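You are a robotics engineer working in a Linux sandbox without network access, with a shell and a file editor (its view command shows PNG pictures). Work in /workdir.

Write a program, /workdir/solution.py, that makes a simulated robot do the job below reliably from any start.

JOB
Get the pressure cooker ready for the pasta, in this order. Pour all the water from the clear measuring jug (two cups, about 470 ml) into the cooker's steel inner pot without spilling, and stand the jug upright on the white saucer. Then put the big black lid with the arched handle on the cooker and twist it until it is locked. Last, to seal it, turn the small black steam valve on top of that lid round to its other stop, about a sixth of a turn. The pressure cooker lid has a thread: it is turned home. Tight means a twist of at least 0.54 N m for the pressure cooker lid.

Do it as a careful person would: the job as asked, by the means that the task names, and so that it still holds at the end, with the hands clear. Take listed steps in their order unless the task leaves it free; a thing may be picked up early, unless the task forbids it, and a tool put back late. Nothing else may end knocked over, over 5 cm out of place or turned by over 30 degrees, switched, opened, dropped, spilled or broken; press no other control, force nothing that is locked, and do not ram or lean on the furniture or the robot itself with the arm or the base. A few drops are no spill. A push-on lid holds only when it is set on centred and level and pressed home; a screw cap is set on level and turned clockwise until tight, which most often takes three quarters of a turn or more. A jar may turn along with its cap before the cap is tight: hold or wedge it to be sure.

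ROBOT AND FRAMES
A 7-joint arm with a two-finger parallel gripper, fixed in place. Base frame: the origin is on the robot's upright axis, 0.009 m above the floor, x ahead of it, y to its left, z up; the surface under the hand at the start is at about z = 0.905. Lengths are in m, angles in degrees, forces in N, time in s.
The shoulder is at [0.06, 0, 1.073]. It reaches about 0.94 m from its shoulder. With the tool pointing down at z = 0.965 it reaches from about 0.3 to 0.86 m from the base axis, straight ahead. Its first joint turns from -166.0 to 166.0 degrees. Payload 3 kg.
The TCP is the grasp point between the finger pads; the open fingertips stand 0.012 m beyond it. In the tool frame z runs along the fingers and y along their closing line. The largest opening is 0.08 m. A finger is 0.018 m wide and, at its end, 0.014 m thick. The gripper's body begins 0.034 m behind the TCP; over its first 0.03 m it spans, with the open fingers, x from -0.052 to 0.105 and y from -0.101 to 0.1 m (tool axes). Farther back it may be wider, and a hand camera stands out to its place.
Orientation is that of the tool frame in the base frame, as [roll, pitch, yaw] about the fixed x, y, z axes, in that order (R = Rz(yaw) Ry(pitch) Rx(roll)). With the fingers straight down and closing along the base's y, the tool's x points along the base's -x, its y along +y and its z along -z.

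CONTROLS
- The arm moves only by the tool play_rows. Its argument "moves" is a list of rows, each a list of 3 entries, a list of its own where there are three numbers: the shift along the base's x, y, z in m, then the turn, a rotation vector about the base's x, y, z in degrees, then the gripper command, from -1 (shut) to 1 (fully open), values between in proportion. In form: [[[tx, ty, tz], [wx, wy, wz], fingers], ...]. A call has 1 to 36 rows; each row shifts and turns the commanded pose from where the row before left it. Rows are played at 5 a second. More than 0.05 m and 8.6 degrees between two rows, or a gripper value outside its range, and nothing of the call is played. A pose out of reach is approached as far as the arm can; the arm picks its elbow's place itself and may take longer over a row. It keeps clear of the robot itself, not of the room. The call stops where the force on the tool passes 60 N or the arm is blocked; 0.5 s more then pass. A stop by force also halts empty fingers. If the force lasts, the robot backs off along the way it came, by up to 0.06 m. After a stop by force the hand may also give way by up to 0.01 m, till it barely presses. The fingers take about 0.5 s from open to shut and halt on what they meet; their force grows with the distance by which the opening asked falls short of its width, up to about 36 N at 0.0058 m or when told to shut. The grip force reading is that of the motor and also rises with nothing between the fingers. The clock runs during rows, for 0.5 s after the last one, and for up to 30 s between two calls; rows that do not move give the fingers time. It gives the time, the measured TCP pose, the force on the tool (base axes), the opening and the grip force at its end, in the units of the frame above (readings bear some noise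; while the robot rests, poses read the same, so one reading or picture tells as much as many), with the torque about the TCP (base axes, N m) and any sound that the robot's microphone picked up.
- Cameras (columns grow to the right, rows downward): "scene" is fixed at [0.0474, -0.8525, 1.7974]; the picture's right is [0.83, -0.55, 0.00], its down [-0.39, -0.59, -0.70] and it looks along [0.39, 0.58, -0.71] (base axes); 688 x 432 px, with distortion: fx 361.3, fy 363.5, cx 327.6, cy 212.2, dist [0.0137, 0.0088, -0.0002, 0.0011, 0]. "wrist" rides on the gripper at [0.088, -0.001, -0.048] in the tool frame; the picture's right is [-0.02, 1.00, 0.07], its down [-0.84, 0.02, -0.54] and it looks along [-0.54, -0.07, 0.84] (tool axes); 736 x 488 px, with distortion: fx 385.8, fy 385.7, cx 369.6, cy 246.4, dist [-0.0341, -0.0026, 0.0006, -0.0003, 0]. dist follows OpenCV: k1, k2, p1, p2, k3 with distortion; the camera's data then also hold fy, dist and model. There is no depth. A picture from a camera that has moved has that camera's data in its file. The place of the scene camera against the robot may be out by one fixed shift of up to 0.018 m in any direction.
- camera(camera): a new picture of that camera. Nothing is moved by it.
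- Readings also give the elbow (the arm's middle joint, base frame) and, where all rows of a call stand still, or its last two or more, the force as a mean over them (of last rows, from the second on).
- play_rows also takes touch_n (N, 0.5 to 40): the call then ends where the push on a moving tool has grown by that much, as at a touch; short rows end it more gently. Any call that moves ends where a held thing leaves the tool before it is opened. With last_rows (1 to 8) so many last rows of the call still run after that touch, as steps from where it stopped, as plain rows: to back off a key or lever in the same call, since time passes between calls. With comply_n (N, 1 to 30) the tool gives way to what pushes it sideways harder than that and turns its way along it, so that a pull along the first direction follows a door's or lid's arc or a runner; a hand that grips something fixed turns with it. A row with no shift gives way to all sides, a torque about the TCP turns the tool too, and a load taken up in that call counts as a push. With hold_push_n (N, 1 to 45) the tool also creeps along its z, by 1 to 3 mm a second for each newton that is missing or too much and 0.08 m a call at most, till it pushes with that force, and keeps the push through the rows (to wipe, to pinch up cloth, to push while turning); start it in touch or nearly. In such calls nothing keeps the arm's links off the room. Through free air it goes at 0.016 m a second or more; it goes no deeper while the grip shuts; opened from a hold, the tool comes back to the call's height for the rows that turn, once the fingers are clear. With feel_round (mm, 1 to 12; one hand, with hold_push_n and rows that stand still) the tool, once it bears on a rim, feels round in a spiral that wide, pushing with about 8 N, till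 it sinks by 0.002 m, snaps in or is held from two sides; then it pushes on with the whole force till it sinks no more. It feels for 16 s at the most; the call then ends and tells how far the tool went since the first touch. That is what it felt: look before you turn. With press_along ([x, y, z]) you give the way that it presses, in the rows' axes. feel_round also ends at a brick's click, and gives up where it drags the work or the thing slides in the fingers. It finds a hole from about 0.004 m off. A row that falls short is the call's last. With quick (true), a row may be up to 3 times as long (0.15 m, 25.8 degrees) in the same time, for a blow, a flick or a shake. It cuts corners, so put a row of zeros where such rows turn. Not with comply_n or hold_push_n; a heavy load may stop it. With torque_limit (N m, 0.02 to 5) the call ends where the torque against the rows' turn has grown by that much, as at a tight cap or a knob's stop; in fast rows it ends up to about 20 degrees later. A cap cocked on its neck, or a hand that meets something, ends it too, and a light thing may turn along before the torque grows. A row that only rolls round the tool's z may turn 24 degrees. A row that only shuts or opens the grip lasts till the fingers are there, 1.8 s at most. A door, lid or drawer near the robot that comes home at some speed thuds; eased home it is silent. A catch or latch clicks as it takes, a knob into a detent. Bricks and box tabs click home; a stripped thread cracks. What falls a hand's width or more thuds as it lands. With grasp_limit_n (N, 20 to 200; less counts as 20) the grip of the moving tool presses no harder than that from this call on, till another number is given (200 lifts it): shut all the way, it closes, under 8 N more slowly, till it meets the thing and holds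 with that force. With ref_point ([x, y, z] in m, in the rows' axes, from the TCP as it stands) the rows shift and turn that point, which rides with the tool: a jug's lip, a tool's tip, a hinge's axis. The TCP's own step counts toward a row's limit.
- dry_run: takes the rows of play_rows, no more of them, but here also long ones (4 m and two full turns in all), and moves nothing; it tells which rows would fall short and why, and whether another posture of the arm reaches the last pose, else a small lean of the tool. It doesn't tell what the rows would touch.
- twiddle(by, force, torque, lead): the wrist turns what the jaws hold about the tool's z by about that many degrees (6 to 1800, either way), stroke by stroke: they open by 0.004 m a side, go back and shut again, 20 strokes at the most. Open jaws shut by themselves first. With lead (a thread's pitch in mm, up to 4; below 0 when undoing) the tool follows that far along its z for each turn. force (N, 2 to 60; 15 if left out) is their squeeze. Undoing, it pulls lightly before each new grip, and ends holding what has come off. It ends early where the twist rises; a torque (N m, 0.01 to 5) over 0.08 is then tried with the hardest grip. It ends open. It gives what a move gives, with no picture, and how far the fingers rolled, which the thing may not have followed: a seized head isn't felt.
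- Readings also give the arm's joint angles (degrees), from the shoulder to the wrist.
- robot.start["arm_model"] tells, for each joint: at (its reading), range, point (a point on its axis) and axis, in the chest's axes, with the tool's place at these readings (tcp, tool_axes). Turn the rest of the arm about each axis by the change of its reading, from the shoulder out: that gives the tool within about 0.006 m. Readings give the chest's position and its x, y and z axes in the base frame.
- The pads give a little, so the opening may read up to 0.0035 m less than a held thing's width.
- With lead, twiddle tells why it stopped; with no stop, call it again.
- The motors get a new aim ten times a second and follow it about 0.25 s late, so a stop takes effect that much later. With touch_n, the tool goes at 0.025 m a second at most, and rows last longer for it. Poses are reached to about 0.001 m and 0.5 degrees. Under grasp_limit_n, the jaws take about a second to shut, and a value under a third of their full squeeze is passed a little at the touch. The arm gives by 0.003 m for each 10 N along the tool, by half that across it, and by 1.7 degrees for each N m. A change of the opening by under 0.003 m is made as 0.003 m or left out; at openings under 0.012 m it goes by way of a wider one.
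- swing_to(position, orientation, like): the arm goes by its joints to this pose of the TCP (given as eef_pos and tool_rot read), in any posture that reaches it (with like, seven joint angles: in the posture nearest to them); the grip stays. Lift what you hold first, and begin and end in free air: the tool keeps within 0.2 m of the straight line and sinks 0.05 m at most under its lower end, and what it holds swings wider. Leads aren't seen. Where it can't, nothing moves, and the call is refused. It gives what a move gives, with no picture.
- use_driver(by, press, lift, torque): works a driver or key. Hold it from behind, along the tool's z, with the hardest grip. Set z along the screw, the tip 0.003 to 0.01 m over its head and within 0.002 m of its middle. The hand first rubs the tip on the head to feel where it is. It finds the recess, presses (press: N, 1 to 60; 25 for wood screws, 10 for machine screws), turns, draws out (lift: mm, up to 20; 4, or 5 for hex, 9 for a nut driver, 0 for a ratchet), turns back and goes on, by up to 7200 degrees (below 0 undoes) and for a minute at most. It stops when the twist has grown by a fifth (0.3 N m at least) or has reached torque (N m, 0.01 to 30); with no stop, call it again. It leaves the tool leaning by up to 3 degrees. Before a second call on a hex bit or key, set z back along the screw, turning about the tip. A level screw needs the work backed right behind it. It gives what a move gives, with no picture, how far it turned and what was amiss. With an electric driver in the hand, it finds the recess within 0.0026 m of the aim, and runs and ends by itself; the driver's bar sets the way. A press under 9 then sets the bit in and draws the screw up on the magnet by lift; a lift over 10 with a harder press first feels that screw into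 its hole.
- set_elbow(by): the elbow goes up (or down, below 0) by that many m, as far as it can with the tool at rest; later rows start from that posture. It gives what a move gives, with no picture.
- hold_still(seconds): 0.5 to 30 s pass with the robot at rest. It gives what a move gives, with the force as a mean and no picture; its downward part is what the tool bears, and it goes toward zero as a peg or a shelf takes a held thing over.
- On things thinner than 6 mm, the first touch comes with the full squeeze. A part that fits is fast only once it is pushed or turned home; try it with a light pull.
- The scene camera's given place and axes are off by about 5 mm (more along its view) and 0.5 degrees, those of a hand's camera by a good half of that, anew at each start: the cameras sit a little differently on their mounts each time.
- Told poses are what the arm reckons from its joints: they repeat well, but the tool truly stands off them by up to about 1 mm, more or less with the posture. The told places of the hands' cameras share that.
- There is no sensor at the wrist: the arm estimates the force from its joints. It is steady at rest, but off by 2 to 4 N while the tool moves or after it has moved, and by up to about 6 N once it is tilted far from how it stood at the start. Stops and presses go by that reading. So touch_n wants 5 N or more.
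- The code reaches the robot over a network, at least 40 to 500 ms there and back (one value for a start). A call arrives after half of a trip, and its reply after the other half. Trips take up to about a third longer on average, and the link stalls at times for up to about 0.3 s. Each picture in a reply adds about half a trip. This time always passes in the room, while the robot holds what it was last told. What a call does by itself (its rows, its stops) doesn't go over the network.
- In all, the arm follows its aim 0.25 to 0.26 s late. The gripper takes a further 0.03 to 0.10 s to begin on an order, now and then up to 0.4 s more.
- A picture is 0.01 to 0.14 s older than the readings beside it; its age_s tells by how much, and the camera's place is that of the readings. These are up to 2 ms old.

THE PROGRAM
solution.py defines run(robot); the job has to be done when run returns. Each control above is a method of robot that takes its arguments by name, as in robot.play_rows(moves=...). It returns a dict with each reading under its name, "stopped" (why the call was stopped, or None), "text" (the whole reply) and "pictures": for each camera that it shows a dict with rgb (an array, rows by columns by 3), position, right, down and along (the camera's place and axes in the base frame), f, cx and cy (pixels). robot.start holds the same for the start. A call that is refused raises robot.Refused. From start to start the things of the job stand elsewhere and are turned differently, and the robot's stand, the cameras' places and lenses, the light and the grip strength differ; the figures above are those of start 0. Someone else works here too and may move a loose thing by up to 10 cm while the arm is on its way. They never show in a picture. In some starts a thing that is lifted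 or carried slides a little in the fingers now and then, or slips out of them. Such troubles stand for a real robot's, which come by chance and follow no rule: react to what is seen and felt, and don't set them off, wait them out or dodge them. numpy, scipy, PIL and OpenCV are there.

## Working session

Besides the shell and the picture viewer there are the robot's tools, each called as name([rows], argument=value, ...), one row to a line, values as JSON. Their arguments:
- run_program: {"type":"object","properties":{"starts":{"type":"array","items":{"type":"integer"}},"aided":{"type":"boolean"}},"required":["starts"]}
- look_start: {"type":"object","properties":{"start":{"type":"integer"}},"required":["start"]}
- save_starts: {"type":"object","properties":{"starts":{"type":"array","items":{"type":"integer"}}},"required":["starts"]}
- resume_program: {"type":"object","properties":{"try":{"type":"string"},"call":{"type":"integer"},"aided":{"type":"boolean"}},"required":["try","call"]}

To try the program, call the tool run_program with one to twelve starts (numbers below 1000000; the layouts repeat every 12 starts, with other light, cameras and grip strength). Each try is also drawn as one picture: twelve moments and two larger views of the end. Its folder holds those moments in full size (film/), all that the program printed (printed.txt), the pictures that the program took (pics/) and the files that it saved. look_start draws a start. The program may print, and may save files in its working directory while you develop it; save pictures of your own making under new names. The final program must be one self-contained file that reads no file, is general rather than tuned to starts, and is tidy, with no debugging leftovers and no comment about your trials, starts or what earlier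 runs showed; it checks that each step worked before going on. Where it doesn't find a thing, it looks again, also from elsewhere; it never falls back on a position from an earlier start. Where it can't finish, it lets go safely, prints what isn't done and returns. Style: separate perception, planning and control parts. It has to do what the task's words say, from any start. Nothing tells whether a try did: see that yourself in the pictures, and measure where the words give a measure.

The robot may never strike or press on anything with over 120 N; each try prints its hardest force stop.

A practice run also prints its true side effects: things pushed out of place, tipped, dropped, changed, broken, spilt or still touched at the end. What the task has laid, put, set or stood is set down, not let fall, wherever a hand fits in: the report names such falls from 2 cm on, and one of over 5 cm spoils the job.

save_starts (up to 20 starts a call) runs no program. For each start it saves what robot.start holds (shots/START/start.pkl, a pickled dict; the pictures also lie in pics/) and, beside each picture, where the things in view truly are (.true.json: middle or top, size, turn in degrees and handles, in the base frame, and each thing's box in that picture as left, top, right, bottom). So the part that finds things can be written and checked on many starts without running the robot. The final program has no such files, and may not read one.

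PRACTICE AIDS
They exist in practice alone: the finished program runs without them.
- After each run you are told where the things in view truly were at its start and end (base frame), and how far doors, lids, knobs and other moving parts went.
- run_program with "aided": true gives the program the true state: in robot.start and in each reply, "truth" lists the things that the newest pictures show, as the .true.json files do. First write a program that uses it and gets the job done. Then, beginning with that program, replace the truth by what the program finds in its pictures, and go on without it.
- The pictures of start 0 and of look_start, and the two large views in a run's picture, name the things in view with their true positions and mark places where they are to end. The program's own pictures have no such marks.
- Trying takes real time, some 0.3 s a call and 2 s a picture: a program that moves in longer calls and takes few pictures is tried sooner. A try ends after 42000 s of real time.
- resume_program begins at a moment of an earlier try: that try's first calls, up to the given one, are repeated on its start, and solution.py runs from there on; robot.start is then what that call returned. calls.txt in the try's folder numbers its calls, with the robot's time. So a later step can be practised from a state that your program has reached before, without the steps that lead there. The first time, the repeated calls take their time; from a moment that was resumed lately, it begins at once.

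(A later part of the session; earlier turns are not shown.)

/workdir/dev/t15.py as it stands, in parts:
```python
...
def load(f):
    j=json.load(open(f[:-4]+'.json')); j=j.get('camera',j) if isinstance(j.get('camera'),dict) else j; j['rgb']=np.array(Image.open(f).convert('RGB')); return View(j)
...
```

run_program(starts=[61,62,63,64,65,66,67,68,69,70,71,72])

```text
start 61: the program ran to its end; ended at 227 s after 103 calls; force stops 0; side effects: none; picture: runs/040_start61/film.png
truly, at the start (base frame, m): measuring jug middle [0.356, -0.059, 0.982], turned 84.0 degrees; inner pot middle [0.486, 0.288, 1.065], turned -39.0 degrees; saucer middle [0.433, -0.239, 0.92], turned -170.0 degrees; pressure cooker middle [0.483, 0.285, 1.025], turned -39.0 degrees; steam valve middle [0.878, 0.098, 0.98], turned to 0.0 degrees (shut 0.0, open 60.0); minus key middle [0.381, 0.221, 1.075], slid to -0.0 (shut 0.0, open 0.002); plus key middle [0.442, 0.171, 1.075], slid to -0.0 (shut 0.0, open 0.002); pressure key middle [0.384, 0.215, 1.04], slid to -0.0 (shut 0.0, open 0.002)
truly, at the end (base frame, m): measuring jug middle [0.421, -0.222, 0.994], turned 128.0 degrees; saucer middle [0.433, -0.238, 0.92], turned -171.0 degrees; pressure cooker middle [0.483, 0.285, 1.025], turned -39.0 degrees; steam valve middle [0.472, 0.217, 1.202], turned to 60.0 degrees (shut 0.0, open 60.0); pressure cooker lid middle [0.486, 0.288, 1.185], turned -137.0 degrees; minus key middle [0.381, 0.221, 1.075], slid to -0.0 (shut 0.0, open 0.002); plus key middle [0.442, 0.171, 1.075], slid to -0.0 (shut 0.0, open 0.002); pressure key middle [0.384, 0.216, 1.04], slid to -0.0 (shut 0.0, open 0.002); saute key middle [0.407, 0.191, 1.04], slid to -0.0 (shut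 0.0, open 0.002); warm key middle [0.436, 0.174, 1.04], slid to -0.0 (shut 0.0, open 0.002); stop key middle [0.393, 0.204, 1.014], slid to -0.0 (shut 0.0, open 0.002); start key middle [0.424, 0.18, 1.014], slid to -0.0 (shut 0.0, open 0.002)
truly, parts that move: steam valve turns from 0 (shut) to 60 (open) degrees: 0 at the start, 0 to 60 on the way, 60 at the end; minus key slides from 0 (shut) to 2 (open) mm: -0 at the start, -0 to -0 on the way, -0 at the end; plus key slides from 0 (shut) to 2 (open) mm: -0 at the start, -0 to -0 on the way, -0 at the end; pressure key slides from 0 (shut) to 2 (open) mm: -0 at the start, -0 to -0 on the way, -0 at the end; saute key slides from 0 (shut) to 2 (open) mm: -0 at the start, -0 to -0 on the way, -0 at the end; warm key slides from 0 (shut) to 2 (open) mm: -0 at the start, -0 to -0 on the way, -0 at the end; stop key slides from 0 (shut) to 2 (open) mm: -0 at the start, -0 to -0 on the way, -0 at the end; start key slides from 0 (shut) to 2 (open) mm: -0 at the start, -0 to -0 on the way, -0 at the end
Done: find the cooker.
Done: find the saucer.
Done: pour the water into the pot.
Done: stand the jug on the saucer.
Done: put the lid on.
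Done: twist the lid tight.
Done: turn the steam valve.
Done: take the hand away.

start 62: the program ran to its end; ended at 223 s after 104 calls; force stops 0; side effects: none; picture: runs/040_start62/film.png
truly, at the start (base frame, m): measuring jug middle [0.465, -0.117, 0.984], turned 136.0 degrees; inner pot middle [0.546, 0.185, 1.067], turned -45.0 degrees; saucer middle [0.315, -0.339, 0.921], turned -179.0 degrees; pressure cooker middle [0.543, 0.182, 1.026], turned -45.0 degrees; steam valve middle [0.916, -0.045, 0.982], turned to 0.0 degrees (shut 0.0, open 60.0); minus key middle [0.434, 0.128, 1.076], slid to -0.0 (shut 0.0, open 0.002); pressure key middle [0.437, 0.122, 1.042], slid to -0.0 (shut 0.0, open 0.002); plus key middle [0.491, 0.073, 1.076], slid to -0.0 (shut 0.0, open 0.002); saute key middle [0.458, 0.096, 1.042], slid to -0.0 (shut 0.0, open 0.002); kettle plug middle [0.398, 0.627, 1.17], turned 0.0 degrees; stop key middle [0.445, 0.111, 1.016], slid to -0.0 (shut 0.0, open 0.002); warm key middle [0.485, 0.076, 1.042], slid to -0.0 (shut 0.0, open 0.002); start key middle [0.473, 0.083, 1.016], slid to -0.0 (shut 0.0, open 0.002); kettle lid middle [0.584, 0.539, 1.126], turned to -0.0 degrees (shut 0.0, open 82.0)
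truly, at the end (base frame, m): measuring jug middle [0.309, -0.319, 0.995], turned 107.0 degrees; saucer middle [0.315, -0.339, 0.921], turned -179.0 degrees; pressure cooker middle [0.543, 0.182, 1.026], turned -45.0 degrees; steam valve middle [0.515, 0.118, 1.203], turned to 59.9 degrees (shut 0.0, open 60.0); pressure cooker lid middle [0.546, 0.185, 1.187], turned -150.0 degrees; minus key middle [0.434, 0.128, 1.076], slid to -0.0 (shut 0.0, open 0.002); plus key middle [0.491, 0.073, 1.076], slid to -0.0 (shut 0.0, open 0.002); pressure key middle [0.437, 0.123, 1.042], slid to -0.0 (shut 0.0, open 0.002); saute key middle [0.458, 0.096, 1.042], slid to -0.0 (shut 0.0, open 0.002); warm key middle [0.485, 0.076, 1.042], slid to -0.0 (shut 0.0, open 0.002); stop key middle [0.445, 0.111, 1.016], slid to -0.0 (shut 0.0, open 0.002); start key middle [0.473, 0.083, 1.016], slid to -0.0 (shut 0.0, open 0.002)
truly, parts that move: steam valve turns from 0 (shut) to 60 (open) degrees: 0 at the start, 0 to 59.9 on the way, 59.9 at the end; minus key slides from 0 (shut) to 2 (open) mm: -0 at the start, -0 to -0 on the way, -0 at the end; pressure key slides from 0 (shut) to 2 (open) mm: -0 at the start, -0 to -0 on the way, -0 at the end; plus key slides from 0 (shut) to 2 (open) mm: -0 at the start, -0 to -0 on the way, -0 at the end; saute key slides from 0 (shut) to 2 (open) mm: -0 at the start, -0 to -0 on the way, -0 at the end; stop key slides from 0 (shut) to 2 (open) mm: -0 at the start, -0 to -0 on the way, -0 at the end; warm key slides from 0 (shut) to 2 (open) mm: -0 at the start, -0 to -0 on the way, -0 at the end; start key slides from 0 (shut) to 2 (open) mm: -0 at the start, -0 to -0 on the way, -0 at the end
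Done: find the cooker.
Done: find the saucer.
Done: pour the water into the pot.
Done: stand the jug on the saucer.
Done: put the lid on.
Done: twist the lid tight.
Done: turn the steam valve.
Done: take the hand away.

start 63: the program ran to its end; ended at 238 s after 123 calls; force stops 0; side effects: none; picture: runs/040_start63/film.png
truly, at the start (base frame, m): measuring jug middle [0.357, -0.176, 0.984], turned -21.0 degrees; inner pot middle [0.504, 0.168, 1.066], turned -47.0 degrees; saucer middle [0.347, -0.347, 0.921], turned -92.0 degrees; pressure cooker middle [0.501, 0.166, 1.026], turned -47.0 degrees; steam valve middle [0.866, -0.075, 0.981], turned to 0.0 degrees (shut 0.0, open 60.0); open pasta box front flap middle [0.559, -0.345, 1.118], turned to 125.0 degrees (shut 0.0, open 185.0); plus key middle [0.445, 0.059, 1.076], slid to -0.0 (shut 0.0, open 0.002); open pasta box back flap middle [0.534, -0.409, 1.118], turned to 115.0 degrees (shut 0.0, open 185.0); warm key middle [0.439, 0.062, 1.042], slid to -0.0 (shut 0.0, open 0.002); minus key middle [0.391, 0.117, 1.076], slid to -0.0 (shut 0.0, open 0.002); saute key middle [0.413, 0.083, 1.042], slid to -0.0 (shut 0.0, open 0.002); start key middle [0.428, 0.07, 1.016], slid to -0.0 (shut 0.0, open 0.002); pressure key middle [0.394, 0.111, 1.042], slid to -0.0 (shut 0.0, open 0.002); stop key middle [0.401, 0.099, 1.016], slid to -0.0 (shut 0.0, open 0.002)
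truly, at the end (base frame, m): measuring jug middle [0.34, -0.327, 0.995], turned 110.0 degrees; saucer middle [0.347, -0.347, 0.921], turned -92.0 degrees; pressure cooker middle [0.502, 0.166, 1.026], turned -47.0 degrees; steam valve middle [0.474, 0.102, 1.203], turned to 60.0 degrees (shut 0.0, open 60.0); pressure cooker lid middle [0.505, 0.168, 1.187], turned -151.0 degrees; minus key middle [0.391, 0.117, 1.076], slid to -0.0 (shut 0.0, open 0.002); plus key middle [0.445, 0.059, 1.076], slid to -0.0 (shut 0.0, open 0.002); pressure key middle [0.394, 0.111, 1.042], slid to -0.0 (shut 0.0, open 0.002); saute key middle [0.413, 0.083, 1.042], slid to -0.0 (shut 0.0, open 0.002); warm key middle [0.439, 0.062, 1.042], slid to -0.0 (shut 0.0, open 0.002); stop key middle [0.401, 0.099, 1.016], slid to -0.0 (shut 0.0, open 0.002); start key middle [0.428, 0.07, 1.016], slid to -0.0 (shut 0.0, open 0.002)
truly, parts that move: steam valve turns from 0 (shut) to 60 (open) degrees: 0 at the start, 0 to 60 on the way, 60 at the end; open pasta box front flap turns from 0 (shut) to 185 (open) degrees: 125 at the start, 125 to 125 on the way, 125 at the end; plus key slides from 0 (shut) to 2 (open) mm: -0 at the start, -0 to -0 on the way, -0 at the end; open pasta box back flap turns from 0 (shut) to 185 (open) degrees: 115 at the start, 115 to 115 on the way, 115 at the end; warm key slides from 0 (shut) to 2 (open) mm: -0 at the start, -0 to -0 on the way, -0 at the end; minus key slides from 0 (shut) to 2 (open) mm: -0 at the start, -0 to -0 on the way, -0 at the end; saute key slides from 0 (shut) to 2 (open) mm: -0 at the start, -0 to -0 on the way, -0 at the end; start key slides from 0 (shut) to 2 (open) mm: -0 at the start, -0 to -0 on the way, -0 at the end
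Done: find the cooker.
Done: find the saucer.
Done: pour the water into the pot.
Done: stand the jug on the saucer.
Setback: stopped in row 6: the held thing left the tool; the commanded pose is now the measured one.
Done: put the lid on.
Done: twist the lid tight.
Done: turn the steam valve.
Done: take the hand away.

start 64: the program ran to its end; ended at 204 s after 104 calls; force stops 0; side effects: none; picture: runs/040_start64/film.png
truly, at the start (base frame, m): measuring jug middle [0.404, -0.112, 0.992], turned -41.0 degrees; inner pot middle [0.507, 0.203, 1.075], turned -40.0 degrees; saucer middle [0.433, -0.302, 0.93], turned -88.0 degrees; pressure cooker middle [0.504, 0.2, 1.035], turned -40.0 degrees; steam valve middle [0.894, 0.002, 0.99], turned to 0.0 degrees (shut 0.0, open 60.0); minus key middle [0.4, 0.138, 1.085], slid to -0.0 (shut 0.0, open 0.002); plus key middle [0.46, 0.087, 1.085], slid to -0.0 (shut 0.0, open 0.002)
truly, at the end (base frame, m): measuring jug middle [0.423, -0.285, 1.004], turned 121.0 degrees; saucer middle [0.433, -0.302, 0.93], turned -88.0 degrees; pressure cooker middle [0.504, 0.2, 1.035], turned -40.0 degrees; steam valve middle [0.481, 0.135, 1.212], turned to 60.0 degrees (shut 0.0, open 60.0); pressure cooker lid middle [0.507, 0.203, 1.195], turned -147.0 degrees; minus key middle [0.4, 0.138, 1.085], slid to -0.0 (shut 0.0, open 0.002); plus key middle [0.46, 0.087, 1.085], slid to -0.0 (shut 0.0, open 0.002); pressure key middle [0.403, 0.133, 1.05], slid to -0.0 (shut 0.0, open 0.002); saute key middle [0.426, 0.108, 1.05], slid to -0.0 (shut 0.0, open 0.002); warm key middle [0.454, 0.089, 1.05], slid to -0.0 (shut 0.0, open 0.002); stop key middle [0.412, 0.121, 1.024], slid to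 -0.0 (shut 0.0, open 0.002); start key middle [0.442, 0.096, 1.024], slid to -0.0 (shut 0.0, open 0.002)
truly, parts that move: steam valve turns from 0 (shut) to 60 (open) degrees: 0 at the start, 0 to 60 on the way, 60 at the end; minus key slides from 0 (shut) to 2 (open) mm: -0 at the start, -0 to -0 on the way, -0 at the end; plus key slides from 0 (shut) to 2 (open) mm: -0 at the start, -0 to -0 on the way, -0 at the end; pressure key slides from 0 (shut) to 2 (open) mm: -0 at the start, -0 to -0 on the way, -0 at the end; saute key slides from 0 (shut) to 2 (open) mm: -0 at the start, -0 to -0 on the way, -0 at the end; warm key slides from 0 (shut) to 2 (open) mm: -0 at the start, -0 to -0 on the way, -0 at the end; stop key slides from 0 (shut) to 2 (open) mm: -0 at the start, -0 to -0 on the way, -0 at the end; start key slides from 0 (shut) to 2 (open) mm: -0 at the start, -0 to -0 on the way, -0 at the end
Done: find the cooker.
Done: find the saucer.
Done: pour the water into the pot.
Done: stand the jug on the saucer.
Done: put the lid on.
Done: twist the lid tight.
Done: turn the steam valve.
Done: take the hand away.

start 65: the program ran to its end; ended at 258 s after 105 calls; force stops 0; side effects: none; picture: runs/040_start65/film.png
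truly, at the start (base frame, m): measuring jug middle [0.31, -0.22, 0.981], turned -170.0 degrees; inner pot middle [0.515, 0.109, 1.064], turned -44.0 degrees; saucer middle [0.387, -0.414, 0.919], turned -89.0 degrees; pressure cooker middle [0.512, 0.106, 1.024], turned -44.0 degrees; steam valve middle [0.889, -0.114, 0.979], turned to 0.0 degrees (shut 0.0, open 60.0); plus key middle [0.462, -0.004, 1.074], slid to -0.0 (shut 0.0, open 0.002); minus key middle [0.404, 0.051, 1.074], slid to -0.0 (shut 0.0, open 0.002)
truly, at the end (base frame, m): measuring jug middle [0.381, -0.396, 0.993], turned 108.0 degrees; saucer middle [0.387, -0.415, 0.919], turned -88.0 degrees; pressure cooker middle [0.512, 0.106, 1.024], turned -44.0 degrees; steam valve middle [0.476, 0.047, 1.201], turned to 60.0 degrees (shut 0.0, open 60.0); pressure cooker lid middle [0.515, 0.109, 1.184], turned -158.0 degrees; minus key middle [0.404, 0.051, 1.074], slid to -0.0 (shut 0.0, open 0.002); plus key middle [0.462, -0.004, 1.074], slid to -0.0 (shut 0.0, open 0.002); pressure key middle [0.407, 0.045, 1.039], slid to -0.0 (shut 0.0, open 0.002); saute key middle [0.428, 0.019, 1.039], slid to -0.0 (shut 0.0, open 0.002); warm key middle [0.456, -0.001, 1.039], slid to -0.0 (shut 0.0, open 0.002); stop key middle [0.415, 0.033, 1.013], slid to -0.0 (shut 0.0, open 0.002); start key middle [0.444, 0.006, 1.013], slid to -0.0 (shut 0.0, open 0.002)
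truly, parts that move: steam valve turns from 0 (shut) to 60 (open) degrees: 0 at the start, 0 to 60 on the way, 60 at the end; plus key slides from 0 (shut) to 2 (open) mm: -0 at the start, -0 to -0 on the way, -0 at the end; minus key slides from 0 (shut) to 2 (open) mm: -0 at the start, -0 to -0 on the way, -0 at the end; pressure key slides from 0 (shut) to 2 (open) mm: -0 at the start, -0 to -0 on the way, -0 at the end; saute key slides from 0 (shut) to 2 (open) mm: -0 at the start, -0 to -0 on the way, -0 at the end; warm key slides from 0 (shut) to 2 (open) mm: -0 at the start, -0 to -0 on the way, -0 at the end; stop key slides from 0 (shut) to 2 (open) mm: -0 at the start, -0 to -0 on the way, -0 at the end; start key slides from 0 (shut) to 2 (open) mm: -0 at the start, -0 to -0 on the way, -0 at the end
Done: find the cooker.
Done: find the saucer.
Done: pour the water into the pot.
Done: stand the jug on the saucer.
Done: put the lid on.
Done: twist the lid tight.
Done: turn the steam valve.
Done: take the hand away.

start 66: the program ran to its end; ended at 239 s after 105 calls; force stops 0; side effects: none; picture: runs/040_start66/film.png
truly, at the start (base frame, m): measuring jug middle [0.428, -0.131, 0.983], turned 159.0 degrees; inner pot middle [0.522, 0.154, 1.065], turned -48.0 degrees; saucer middle [0.388, -0.312, 0.92], turned 96.0 degrees; pressure cooker middle [0.519, 0.152, 1.025], turned -48.0 degrees; steam valve middle [0.88, -0.094, 0.98], turned to 0.0 degrees (shut 0.0, open 60.0); plus key middle [0.461, 0.045, 1.075], slid to -0.0 (shut 0.0, open 0.002); minus key middle [0.408, 0.104, 1.075], slid to -0.0 (shut 0.0, open 0.002); warm key middle [0.456, 0.049, 1.041], slid to -0.0 (shut 0.0, open 0.002); saute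 key middle [0.43, 0.07, 1.041], slid to -0.0 (shut 0.0, open 0.002); pressure key middle [0.411, 0.098, 1.041], slid to -0.0 (shut 0.0, open 0.002); start key middle [0.444, 0.057, 1.015], slid to -0.0 (shut 0.0, open 0.002); stop key middle [0.418, 0.086, 1.015], slid to -0.0 (shut 0.0, open 0.002); open pasta box front flap middle [0.506, -0.374, 1.117], turned to 125.0 degrees (shut 0.0, open 185.0)
truly, at the end (base frame, m): measuring jug middle [0.379, -0.294, 0.994], turned 116.0 degrees; saucer middle [0.388, -0.312, 0.92], turned 96.0 degrees; pressure cooker middle [0.519, 0.152, 1.025], turned -48.0 degrees; steam valve middle [0.489, 0.089, 1.202], turned to 60.0 degrees (shut 0.0, open 60.0); pressure cooker lid middle [0.522, 0.154, 1.186], turned -152.0 degrees; minus key middle [0.408, 0.104, 1.075], slid to -0.0 (shut 0.0, open 0.002); plus key middle [0.461, 0.045, 1.075], slid to -0.0 (shut 0.0, open 0.002); pressure key middle [0.411, 0.098, 1.041], slid to -0.0 (shut 0.0, open 0.002); saute key middle [0.43, 0.07, 1.041], slid to -0.0 (shut 0.0, open 0.002); warm key middle [0.456, 0.049, 1.041], slid to -0.0 (shut 0.0, open 0.002); stop key middle [0.418, 0.086, 1.015], slid to -0.0 (shut 0.0, open 0.002); start key middle [0.444, 0.057, 1.015], slid to -0.0 (shut 0.0, open 0.002)
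truly, parts that move: steam valve turns from 0 (shut) to 60 (open) degrees: 0 at the start, 0 to 60 on the way, 60 at the end; plus key slides from 0 (shut) to 2 (open) mm: -0 at the start, -0 to -0 on the way, -0 at the end; minus key slides from 0 (shut) to 2 (open) mm: -0 at the start, -0 to -0 on the way, -0 at the end; warm key slides from 0 (shut) to 2 (open) mm: -0 at the start, -0 to -0 on the way, -0 at the end; saute key slides from 0 (shut) to 2 (open) mm: -0 at the start, -0 to -0 on the way, -0 at the end; pressure key slides from 0 (shut) to 2 (open) mm: -0 at the start, -0 to -0 on the way, -0 at the end; start key slides from 0 (shut) to 2 (open) mm: -0 at the start, -0 to -0 on the way, -0 at the end; stop key slides from 0 (shut) to 2 (open) mm: -0 at the start, -0 to -0 on the way, -0 at the end
Done: find the cooker.
Done: find the saucer.
Done: pour the water into the pot.
Done: stand the jug on the saucer.
Done: put the lid on.
Done: twist the lid tight.
Done: turn the steam valve.
Done: take the hand away.

start 67: the program ran to its end; ended at 222 s after 105 calls; force stops 0; side effects: none; picture: runs/040_start67/film.png
truly, at the start (base frame, m): measuring jug middle [0.451, -0.15, 0.99], turned -5.0 degrees; inner pot middle [0.518, 0.167, 1.073], turned -46.0 degrees; saucer middle [0.366, -0.331, 0.927], turned -176.0 degrees; pressure cooker middle [0.515, 0.164, 1.033], turned -46.0 degrees; steam valve middle [0.881, -0.074, 0.988], turned to 0.0 degrees (shut 0.0, open 60.0); minus key middle [0.405, 0.114, 1.082], slid to -0.0 (shut 0.0, open 0.002); plus key middle [0.459, 0.057, 1.082], slid to -0.0 (shut 0.0, open 0.002); pressure key middle [0.408, 0.108, 1.048], slid to -0.0 (shut 0.0, open 0.002);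 saute key middle [0.428, 0.081, 1.048], slid to -0.0 (shut 0.0, open 0.002); warm key middle [0.454, 0.06, 1.048], slid to -0.0 (shut 0.0, open 0.002); stop key middle [0.415, 0.096, 1.022], slid to -0.0 (shut 0.0, open 0.002); start key middle [0.442, 0.068, 1.022], slid to -0.0 (shut 0.0, open 0.002)
truly, at the end (base frame, m): measuring jug middle [0.359, -0.313, 1.001], turned 112.0 degrees; saucer middle [0.366, -0.332, 0.927], turned -176.0 degrees; pressure cooker middle [0.515, 0.164, 1.033], turned -46.0 degrees; steam valve middle [0.487, 0.101, 1.209], turned to 60.0 degrees (shut 0.0, open 60.0); pressure cooker lid middle [0.518, 0.167, 1.193], turned -151.0 degrees; minus key middle [0.405, 0.114, 1.082], slid to -0.0 (shut 0.0, open 0.002); plus key middle [0.46, 0.057, 1.082], slid to -0.0 (shut 0.0, open 0.002); pressure key middle [0.408, 0.108, 1.048], slid to -0.0 (shut 0.0, open 0.002); saute key middle [0.428, 0.081, 1.048], slid to -0.0 (shut 0.0, open 0.002); warm key middle [0.454, 0.06, 1.048], slid to -0.0 (shut 0.0, open 0.002); stop key middle [0.415, 0.096, 1.022], slid to -0.0 (shut 0.0, open 0.002); start key middle [0.442, 0.068, 1.022], slid to -0.0 (shut 0.0, open 0.002)
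truly, parts that move: steam valve turns from 0 (shut) to 60 (open) degrees: 0 at the start, 0 to 60 on the way, 60 at the end; minus key slides from 0 (shut) to 2 (open) mm: -0 at the start, -0 to -0 on the way, -0 at the end; plus key slides from 0 (shut) to 2 (open) mm: -0 at the start, -0 to -0 on the way, -0 at the end; pressure key slides from 0 (shut) to 2 (open) mm: -0 at the start, -0 to -0 on the way, -0 at the end; saute key slides from 0 (shut) to 2 (open) mm: -0 at the start, -0 to -0 on the way, -0 at the end; warm key slides from 0 (shut) to 2 (open) mm: -0 at the start, -0 to -0 on the way, -0 at the end; stop key slides from 0 (shut) to 2 (open) mm: -0 at the start, -0 to -0 on the way, -0 at the end; start key slides from 0 (shut) to 2 (open) mm: -0 at the start, -0 to -0 on the way, -0 at the end
Done: find the cooker.
Done: find the saucer.
Done: pour the water into the pot.
Done: stand the jug on the saucer.
Done: put the lid on.
Done: twist the lid tight.
Done: turn the steam valve.
Done: take the hand away.

start 68: the program ran to its end; ended at 248 s after 111 calls; force stops 0; side effects: none; picture: runs/040_start68/film.png
truly, at the start (base frame, m): measuring jug middle [0.251, -0.33, 0.994], turned -104.0 degrees; inner pot middle [0.554, -0.211, 1.077], turned -92.0 degrees; saucer middle [0.019, -0.397, 0.931], turned 43.0 degrees; pressure cooker middle [0.55, -0.211, 1.037], turned -92.0 degrees; steam valve middle [0.64, -0.638, 0.992], turned to 0.0 degrees (shut 0.0, open 60.0); plus key middle [0.434, -0.247, 1.086], slid to -0.0 (shut 0.0, open 0.002); minus key middle [0.437, -0.168, 1.086], slid to -0.0 (shut 0.0, open 0.002); warm key middle [0.433, -0.241, 1.052], slid to -0.0 (shut 0.0, open 0.002);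 saute key middle [0.429, -0.208, 1.052], slid to -0.0 (shut 0.0, open 0.002); pressure key middle [0.434, -0.175, 1.052], slid to -0.0 (shut 0.0, open 0.002); start key middle [0.43, -0.227, 1.026], slid to -0.0 (shut 0.0, open 0.002); stop key middle [0.431, -0.188, 1.026], slid to -0.0 (shut 0.0, open 0.002)
truly, at the end (base frame, m): measuring jug middle [0.036, -0.386, 1.005], turned 34.0 degrees; saucer middle [0.019, -0.397, 0.931], turned 43.0 degrees; pressure cooker middle [0.55, -0.211, 1.037], turned -92.0 degrees; steam valve middle [0.486, -0.238, 1.213], turned to 60.0 degrees (shut 0.0, open 60.0); pressure cooker lid middle [0.554, -0.211, 1.197], turned 166.0 degrees; minus key middle [0.437, -0.167, 1.086], slid to -0.0 (shut 0.0, open 0.002); plus key middle [0.435, -0.246, 1.086], slid to -0.0 (shut 0.0, open 0.002); pressure key middle [0.435, -0.173, 1.052], slid to -0.0 (shut 0.0, open 0.002); saute key middle [0.43, -0.207, 1.052], slid to -0.0 (shut 0.0, open 0.002); warm key middle [0.433, -0.24, 1.052], slid to -0.0 (shut 0.0, open 0.002); stop key middle [0.432, -0.187, 1.026], slid to -0.0 (shut 0.0, open 0.002); start key middle [0.43, -0.226, 1.026], slid to -0.0 (shut 0.0, open 0.002)
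truly, parts that move: steam valve turns from 0 (shut) to 60 (open) degrees: 0 at the start, 0 to 60 on the way, 60 at the end; plus key slides from 0 (shut) to 2 (open) mm: -0 at the start, -0 to -0 on the way, -0 at the end; minus key slides from 0 (shut) to 2 (open) mm: -0 at the start, -0 to -0 on the way, -0 at the end; warm key slides from 0 (shut) to 2 (open) mm: -0 at the start, -0 to -0 on the way, -0 at the end; saute key slides from 0 (shut) to 2 (open) mm: -0 at the start, -0 to -0 on the way, -0 at the end; pressure key slides from 0 (shut) to 2 (open) mm: -0 at the start, -0 to -0 on the way, -0 at the end; start key slides from 0 (shut) to 2 (open) mm: -0 at the start, -0 to -0 on the way, -0 at the end; stop key slides from 0 (shut) to 2 (open) mm: -0 at the start, -0 to -0 on the way, -0 at the end
Done: find the cooker.
Done: find the saucer.
Done: pour the water into the pot.
Done: stand the jug on the saucer.
Done: put the lid on.
Done: twist the lid tight.
Done: turn the steam valve.
Done: take the hand away.

start 69: the program ran to its end; ended at 215 s after 103 calls; force stops 0; side effects: none; picture: runs/040_start69/film.png
truly, at the start (base frame, m): measuring jug middle [0.436, -0.094, 0.989], turned 3.0 degrees; inner pot middle [0.53, 0.191, 1.071], turned -48.0 degrees; saucer middle [0.322, -0.292, 0.926], turned 161.0 degrees; pressure cooker middle [0.527, 0.189, 1.031], turned -48.0 degrees; steam valve middle [0.887, -0.059, 0.986], turned to 0.0 degrees (shut 0.0, open 60.0); plus key middle [0.469, 0.083, 1.081], slid to -0.0 (shut 0.0, open 0.002); minus key middle [0.415, 0.141, 1.081], slid to -0.0 (shut 0.0, open 0.002); warm key middle [0.463, 0.086, 1.047], slid to -0.0 (shut 0.0, open 0.002); saute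 key middle [0.437, 0.108, 1.047], slid to -0.0 (shut 0.0, open 0.002); pressure key middle [0.418, 0.135, 1.047], slid to -0.0 (shut 0.0, open 0.002); start key middle [0.451, 0.094, 1.021], slid to -0.0 (shut 0.0, open 0.002); stop key middle [0.425, 0.123, 1.021], slid to -0.0 (shut 0.0, open 0.002)
truly, at the end (base frame, m): measuring jug middle [0.314, -0.273, 1.0], turned 112.0 degrees; saucer middle [0.322, -0.292, 0.926], turned 161.0 degrees; pressure cooker middle [0.527, 0.189, 1.031], turned -48.0 degrees; steam valve middle [0.502, 0.124, 1.208], turned to 60.0 degrees (shut 0.0, open 60.0); pressure cooker lid middle [0.53, 0.192, 1.192], turned -149.0 degrees; minus key middle [0.416, 0.142, 1.081], slid to -0.0 (shut 0.0, open 0.002); plus key middle [0.468, 0.083, 1.081], slid to -0.0 (shut 0.0, open 0.002); pressure key middle [0.418, 0.136, 1.047], slid to -0.0 (shut 0.0, open 0.002); saute key middle [0.437, 0.108, 1.047], slid to -0.0 (shut 0.0, open 0.002); warm key middle [0.463, 0.086, 1.047], slid to -0.0 (shut 0.0, open 0.002); stop key middle [0.425, 0.124, 1.021], slid to -0.0 (shut 0.0, open 0.002); start key middle [0.451, 0.095, 1.021], slid to -0.0 (shut 0.0, open 0.002)
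truly, parts that move: steam valve turns from 0 (shut) to 60 (open) degrees: 0 at the start, 0 to 60 on the way, 60 at the end; plus key slides from 0 (shut) to 2 (open) mm: -0 at the start, -0 to -0 on the way, -0 at the end; minus key slides from 0 (shut) to 2 (open) mm: -0 at the start, -0 to -0 on the way, -0 at the end; warm key slides from 0 (shut) to 2 (open) mm: -0 at the start, -0 to -0 on the way, -0 at the end; saute key slides from 0 (shut) to 2 (open) mm: -0 at the start, -0 to -0 on the way, -0 at the end; pressure key slides from 0 (shut) to 2 (open) mm: -0 at the start, -0 to -0 on the way, -0 at the end; start key slides from 0 (shut) to 2 (open) mm: -0 at the start, -0 to -0 on the way, -0 at the end; stop key slides from 0 (shut) to 2 (open) mm: -0 at the start, -0 to -0 on the way, -0 at the end
Done: find the cooker.
Done: find the saucer.
Done: pour the water into the pot.
Done: stand the jug on the saucer.
Done: put the lid on.
Done: twist the lid tight.
Done: turn the steam valve.
Done: take the hand away.

start 70: the program ran to its end; ended at 274 s after 143 calls; force stops 0; side effects: none; picture: runs/040_start70/film.png
truly, at the start (base frame, m): measuring jug middle [0.202, -0.344, 0.997], turned 67.0 degrees; inner pot middle [0.519, -0.2, 1.079], turned -88.0 degrees; saucer middle [0.065, -0.489, 0.934], turned -132.0 degrees; pressure cooker middle [0.515, -0.2, 1.039], turned -88.0 degrees; steam valve middle [0.635, -0.621, 0.994], turned to 0.0 degrees (shut 0.0, open 60.0); open pasta box front flap middle [0.186, -0.589, 1.131], turned to 125.0 degrees (shut 0.0, open 185.0); open pasta box back flap middle [0.18, -0.658, 1.131], turned to 115.0 degrees (shut 0.0, open 185.0); plus key middle [0.403, -0.245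, 1.089], slid to -0.0 (shut 0.0, open 0.002)
truly, at the end (base frame, m): measuring jug middle [0.072, -0.47, 1.008], turned 71.0 degrees; saucer middle [0.065, -0.489, 0.934], turned -133.0 degrees; pressure cooker middle [0.516, -0.2, 1.039], turned -88.0 degrees; steam valve middle [0.452, -0.226, 1.216], turned to 60.0 degrees (shut 0.0, open 60.0); pressure cooker lid middle [0.52, -0.2, 1.199], turned 165.0 degrees; minus key middle [0.4, -0.166, 1.089], slid to -0.0 (shut 0.0, open 0.002); plus key middle [0.403, -0.245, 1.089], slid to -0.0 (shut 0.0, open 0.002); pressure key middle [0.398, -0.172, 1.054], slid to -0.0 (shut 0.0, open 0.002); saute key middle [0.395, -0.206, 1.054], slid to -0.0 (shut 0.0, open 0.002); warm key middle [0.401, -0.239, 1.054], slid to -0.0 (shut 0.0, open 0.002); stop key middle [0.396, -0.186, 1.028], slid to -0.0 (shut 0.0, open 0.002); start key middle [0.397, -0.225, 1.028], slid to -0.0 (shut 0.0, open 0.002)
truly, parts that move: steam valve turns from 0 (shut) to 60 (open) degrees: 0 at the start, 0 to 60 on the way, 60 at the end; open pasta box front flap turns from 0 (shut) to 185 (open) degrees: 125 at the start, 125 to 125 on the way, 125 at the end; open pasta box back flap turns from 0 (shut) to 185 (open) degrees: 115 at the start, 115 to 115 on the way, 115 at the end; plus key slides from 0 (shut) to 2 (open) mm: -0 at the start, -0 to -0 on the way, -0 at the end; minus key slides from 0 (shut) to 2 (open) mm: -0 at the start, -0 to -0 on the way, -0 at the end; pressure key slides from 0 (shut) to 2 (open) mm: -0 at the start, -0 to -0 on the way, -0 at the end; saute key slides from 0 (shut) to 2 (open) mm: -0 at the start, -0 to -0 on the way, -0 at the end; stop key slides from 0 (shut) to 2 (open) mm: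 -0 at the start, -0 to -0 on the way, -0 at the end
Done: find the cooker.
Done: find the saucer.
Done: pour the water into the pot.
Done: stand the jug on the saucer.
Setback: stopped in row 12: the held thing left the tool; the commanded pose is now the measured one.
Setback: stopped in row 7: the held thing left the tool; the commanded pose is now the measured one.
Done: put the lid on.
Done: twist the lid tight.
Done: turn the steam valve.
Done: take the hand away.

start 71: the program ran to its end; ended at 220 s after 105 calls; force stops 0; side effects: none; picture: runs/040_start71/film.png
truly, at the start (base frame, m): measuring jug middle [0.18, -0.374, 0.984], turned 152.0 degrees; inner pot middle [0.534, -0.246, 1.067], turned -88.0 degrees; saucer middle [0.077, -0.532, 0.922], turned -133.0 degrees; pressure cooker middle [0.53, -0.246, 1.027], turned -88.0 degrees; steam valve middle [0.647, -0.667, 0.982], turned to 0.0 degrees (shut 0.0, open 60.0); plus key middle [0.417, -0.29, 1.077], slid to -0.0 (shut 0.0, open 0.002); minus key middle [0.414, -0.211, 1.077], slid to -0.0 (shut 0.0, open 0.002); open pasta box front flap middle [0.191, -0.652, 1.119], turned to 125.0 degrees (shut 0.0, open 185.0); warm key middle [0.415, -0.284, 1.042], slid to -0.0 (shut 0.0, open 0.002); saute key middle [0.409, -0.251, 1.042], slid to -0.0 (shut 0.0, open 0.002)
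truly, at the end (base frame, m): measuring jug middle [0.085, -0.513, 0.996], turned 71.0 degrees; saucer middle [0.078, -0.532, 0.922], turned -134.0 degrees; pressure cooker middle [0.53, -0.246, 1.027], turned -88.0 degrees; steam valve middle [0.464, -0.267, 1.203], turned to 60.0 degrees (shut 0.0, open 60.0); pressure cooker lid middle [0.534, -0.246, 1.187], turned 161.0 degrees; minus key middle [0.414, -0.211, 1.077], slid to -0.0 (shut 0.0, open 0.002); plus key middle [0.417, -0.29, 1.077], slid to -0.0 (shut 0.0, open 0.002); pressure key middle [0.412, -0.217, 1.042], slid to -0.0 (shut 0.0, open 0.002); saute key middle [0.409, -0.25, 1.042], slid to -0.0 (shut 0.0, open 0.002); warm key middle [0.415, -0.284, 1.042], slid to -0.0 (shut 0.0, open 0.002); stop key middle [0.41, -0.231, 1.016], slid to -0.0 (shut 0.0, open 0.002); start key middle [0.411, -0.27, 1.016], slid to -0.0 (shut 0.0, open 0.002)
truly, parts that move: steam valve turns from 0 (shut) to 60 (open) degrees: 0 at the start, 0 to 60 on the way, 60 at the end; plus key slides from 0 (shut) to 2 (open) mm: -0 at the start, -0 to -0 on the way, -0 at the end; minus key slides from 0 (shut) to 2 (open) mm: -0 at the start, -0 to -0 on the way, -0 at the end; open pasta box front flap turns from 0 (shut) to 185 (open) degrees: 125 at the start, 125 to 125 on the way, 125 at the end; warm key slides from 0 (shut) to 2 (open) mm: -0 at the start, -0 to -0 on the way, -0 at the end; saute key slides from 0 (shut) to 2 (open) mm: -0 at the start, -0 to -0 on the way, -0 at the end; pressure key slides from 0 (shut) to 2 (open) mm: -0 at the start, -0 to -0 on the way, -0 at the end; stop key slides from 0 (shut) to 2 (open) mm: -0 at the start, -0 to -0 on the way, -0 at the end
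Done: find the cooker.
Done: find the saucer.
Done: pour the water into the pot.
Done: stand the jug on the saucer.
Done: put the lid on.
Done: twist the lid tight.
Done: turn the steam valve.
Done: take the hand away.

start 72: the program ran to its end; ended at 235 s after 104 calls; force stops 0; side effects: none; picture: runs/040_start72/film.png
truly, at the start (base frame, m): measuring jug middle [0.216, -0.258, 0.977], turned 92.0 degrees; inner pot middle [0.59, -0.153, 1.06], turned -83.0 degrees; saucer middle [0.157, -0.474, 0.915], turned -128.0 degrees; pressure cooker middle [0.586, -0.153, 1.02], turned -83.0 degrees; steam valve middle [0.736, -0.564, 0.975], turned to 0.0 degrees (shut 0.0, open 60.0); open pasta box front flap middle [0.295, -0.567, 1.112], turned to 125.0 degrees (shut 0.0, open 185.0); plus key middle [0.477, -0.206, 1.07], slid to -0.0 (shut 0.0, open 0.002)
truly, at the end (base frame, m): measuring jug middle [0.16, -0.453, 0.989], turned 82.0 degrees; saucer middle [0.157, -0.474, 0.915], turned -128.0 degrees; pressure cooker middle [0.586, -0.153, 1.02], turned -83.0 degrees; steam valve middle [0.526, -0.188, 1.196], turned to 60.0 degrees (shut 0.0, open 60.0); pressure cooker lid middle [0.59, -0.153, 1.18], turned 173.0 degrees; minus key middle [0.468, -0.127, 1.07], slid to -0.0 (shut 0.0, open 0.002); plus key middle [0.477, -0.206, 1.07], slid to -0.0 (shut 0.0, open 0.002); pressure key middle [0.466, -0.133, 1.035], slid to -0.0 (shut 0.0, open 0.002); saute key middle [0.466, -0.167, 1.035], slid to -0.0 (shut 0.0, open 0.002); warm key middle [0.474, -0.2, 1.035], slid to -0.0 (shut 0.0, open 0.002); stop key middle [0.465, -0.147, 1.009], slid to -0.0 (shut 0.0, open 0.002); start key middle [0.469, -0.186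, 1.009], slid to -0.0 (shut 0.0, open 0.002)
truly, parts that move: steam valve turns from 0 (shut) to 60 (open) degrees: 0 at the start, 0 to 60 on the way, 60 at the end; open pasta box front flap turns from 0 (shut) to 185 (open) degrees: 125 at the start, 125 to 125 on the way, 125 at the end; plus key slides from 0 (shut) to 2 (open) mm: -0 at the start, -0 to -0 on the way, -0 at the end; minus key slides from 0 (shut) to 2 (open) mm: -0 at the start, -0 to -0 on the way, -0 at the end; pressure key slides from 0 (shut) to 2 (open) mm: -0 at the start, -0 to -0 on the way, -0 at the end; saute key slides from 0 (shut) to 2 (open) mm: -0 at the start, -0 to -0 on the way, -0 at the end; warm key slides from 0 (shut) to 2 (open) mm: -0 at the start, -0 to -0 on the way, -0 at the end; stop key slides from 0 (shut) to 2 (open) mm: -0 at the start, -0 to -0 on the way, -0 at the end
Done: find the cooker.
Done: find the saucer.
Done: pour the water into the pot.
Done: stand the jug on the saucer.
Done: put the lid on.
Done: twist the lid tight.
Done: turn the steam valve.
Done: take the hand away.
```

```bash
cd /workdir && python3 - <<'EOF'
import glob,json,re,ast,numpy as np
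from PIL import Image, ImageDraw
tiles=[]
for n in range(61,73):
    fs=sorted(glob.glob(f'runs/040_start{n}/pics/*_wrist.png'))
    pick=None
    for f in fs:
        j=json.load(open(f[:-4]+'.json')); el=np.degrees(np.arcsin(-j['along'][2]))
        if abs(el-70)<1.2 and j['position'][2]<1.31: pick=f
    for f in (pick,fs[-1]):
        im=Image.open(f).convert('RGB')
        im=im.crop((208,60,528,380)) if f is pick else im.crop((180,0,600,420))
        im=im.resize((220,220)); ImageDraw.Draw(im).text((3,3),str(n),fill='yellow'); tiles.append(im)
S=Image.new('RGB',(220*6,220*4))
for i,t in enumerate(tiles): S.paste(t,(220*(i%6),220*(i//6)))
S.save('dev/s.png')
s=open('solution.py').read(); t=ast.parse(s)
names=[n.name for n in ast.walk(t) if isinstance(n,(ast.FunctionDef,ast.ClassDef))]+[x.id for n in t.body if isinstance(n,ast.Assign) for g in n.targets for x in ast.walk(g) if isinstance(x,ast.Name)]
print('unused:',[n for n in set(names) if len(re.findall(r'\b'+n+r'\b',s))<2 and not n.startswith('__')])
EOF
cmp solution.py dev/final_v4.py && echo same; grep -n -i -E 'truth|open\(|pickle|imwrite|print\(' solution.py
```

```text
unused: ['run']
same
1207:                print(f"Setback: {trouble}.")
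1222:            print(f"Gave up: {trouble}. Not done: {'; '.join(name for name, _ in steps[index:])}.")
1224:        print(f"Done: {name}.")
```

View /workdir/dev/s.png

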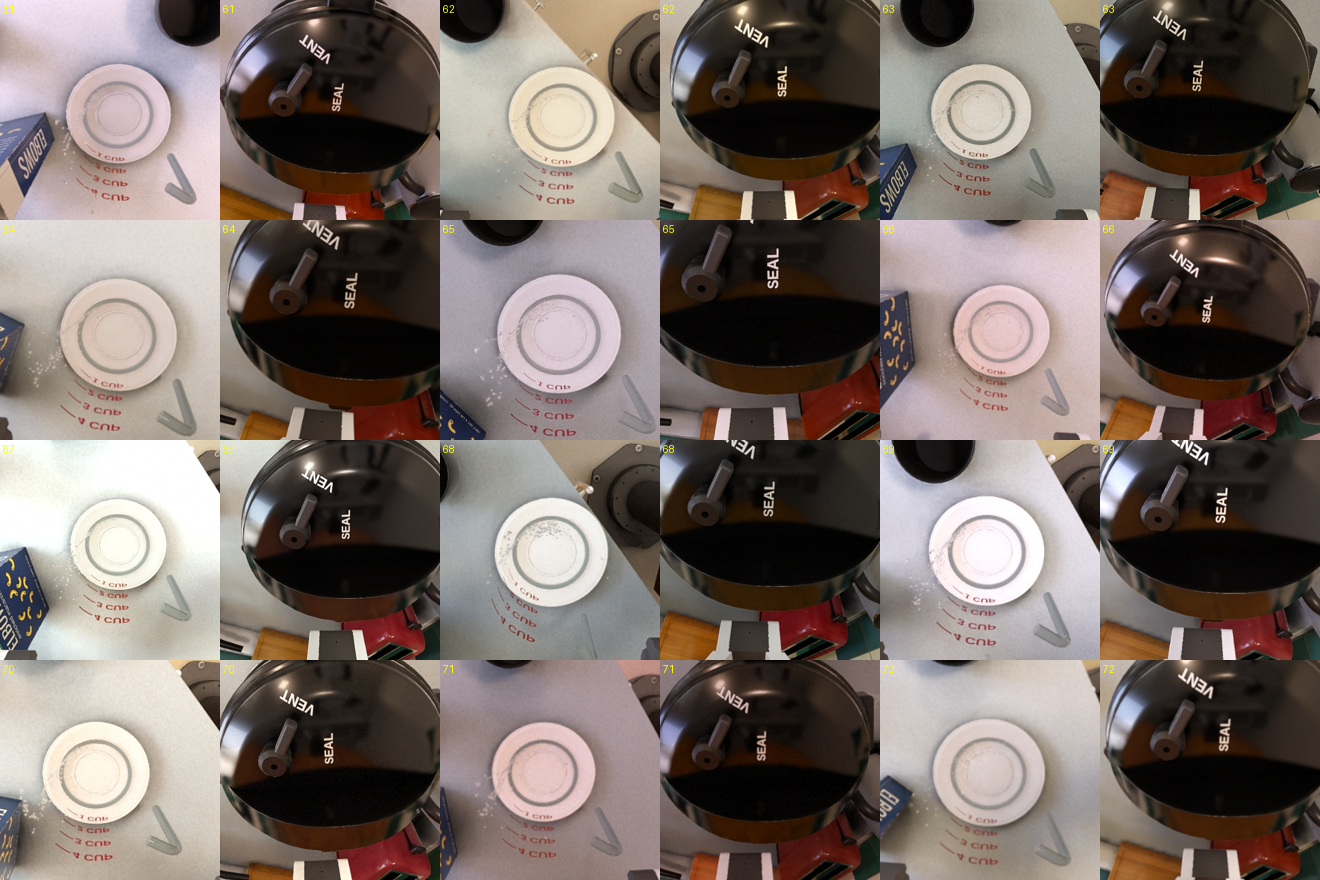

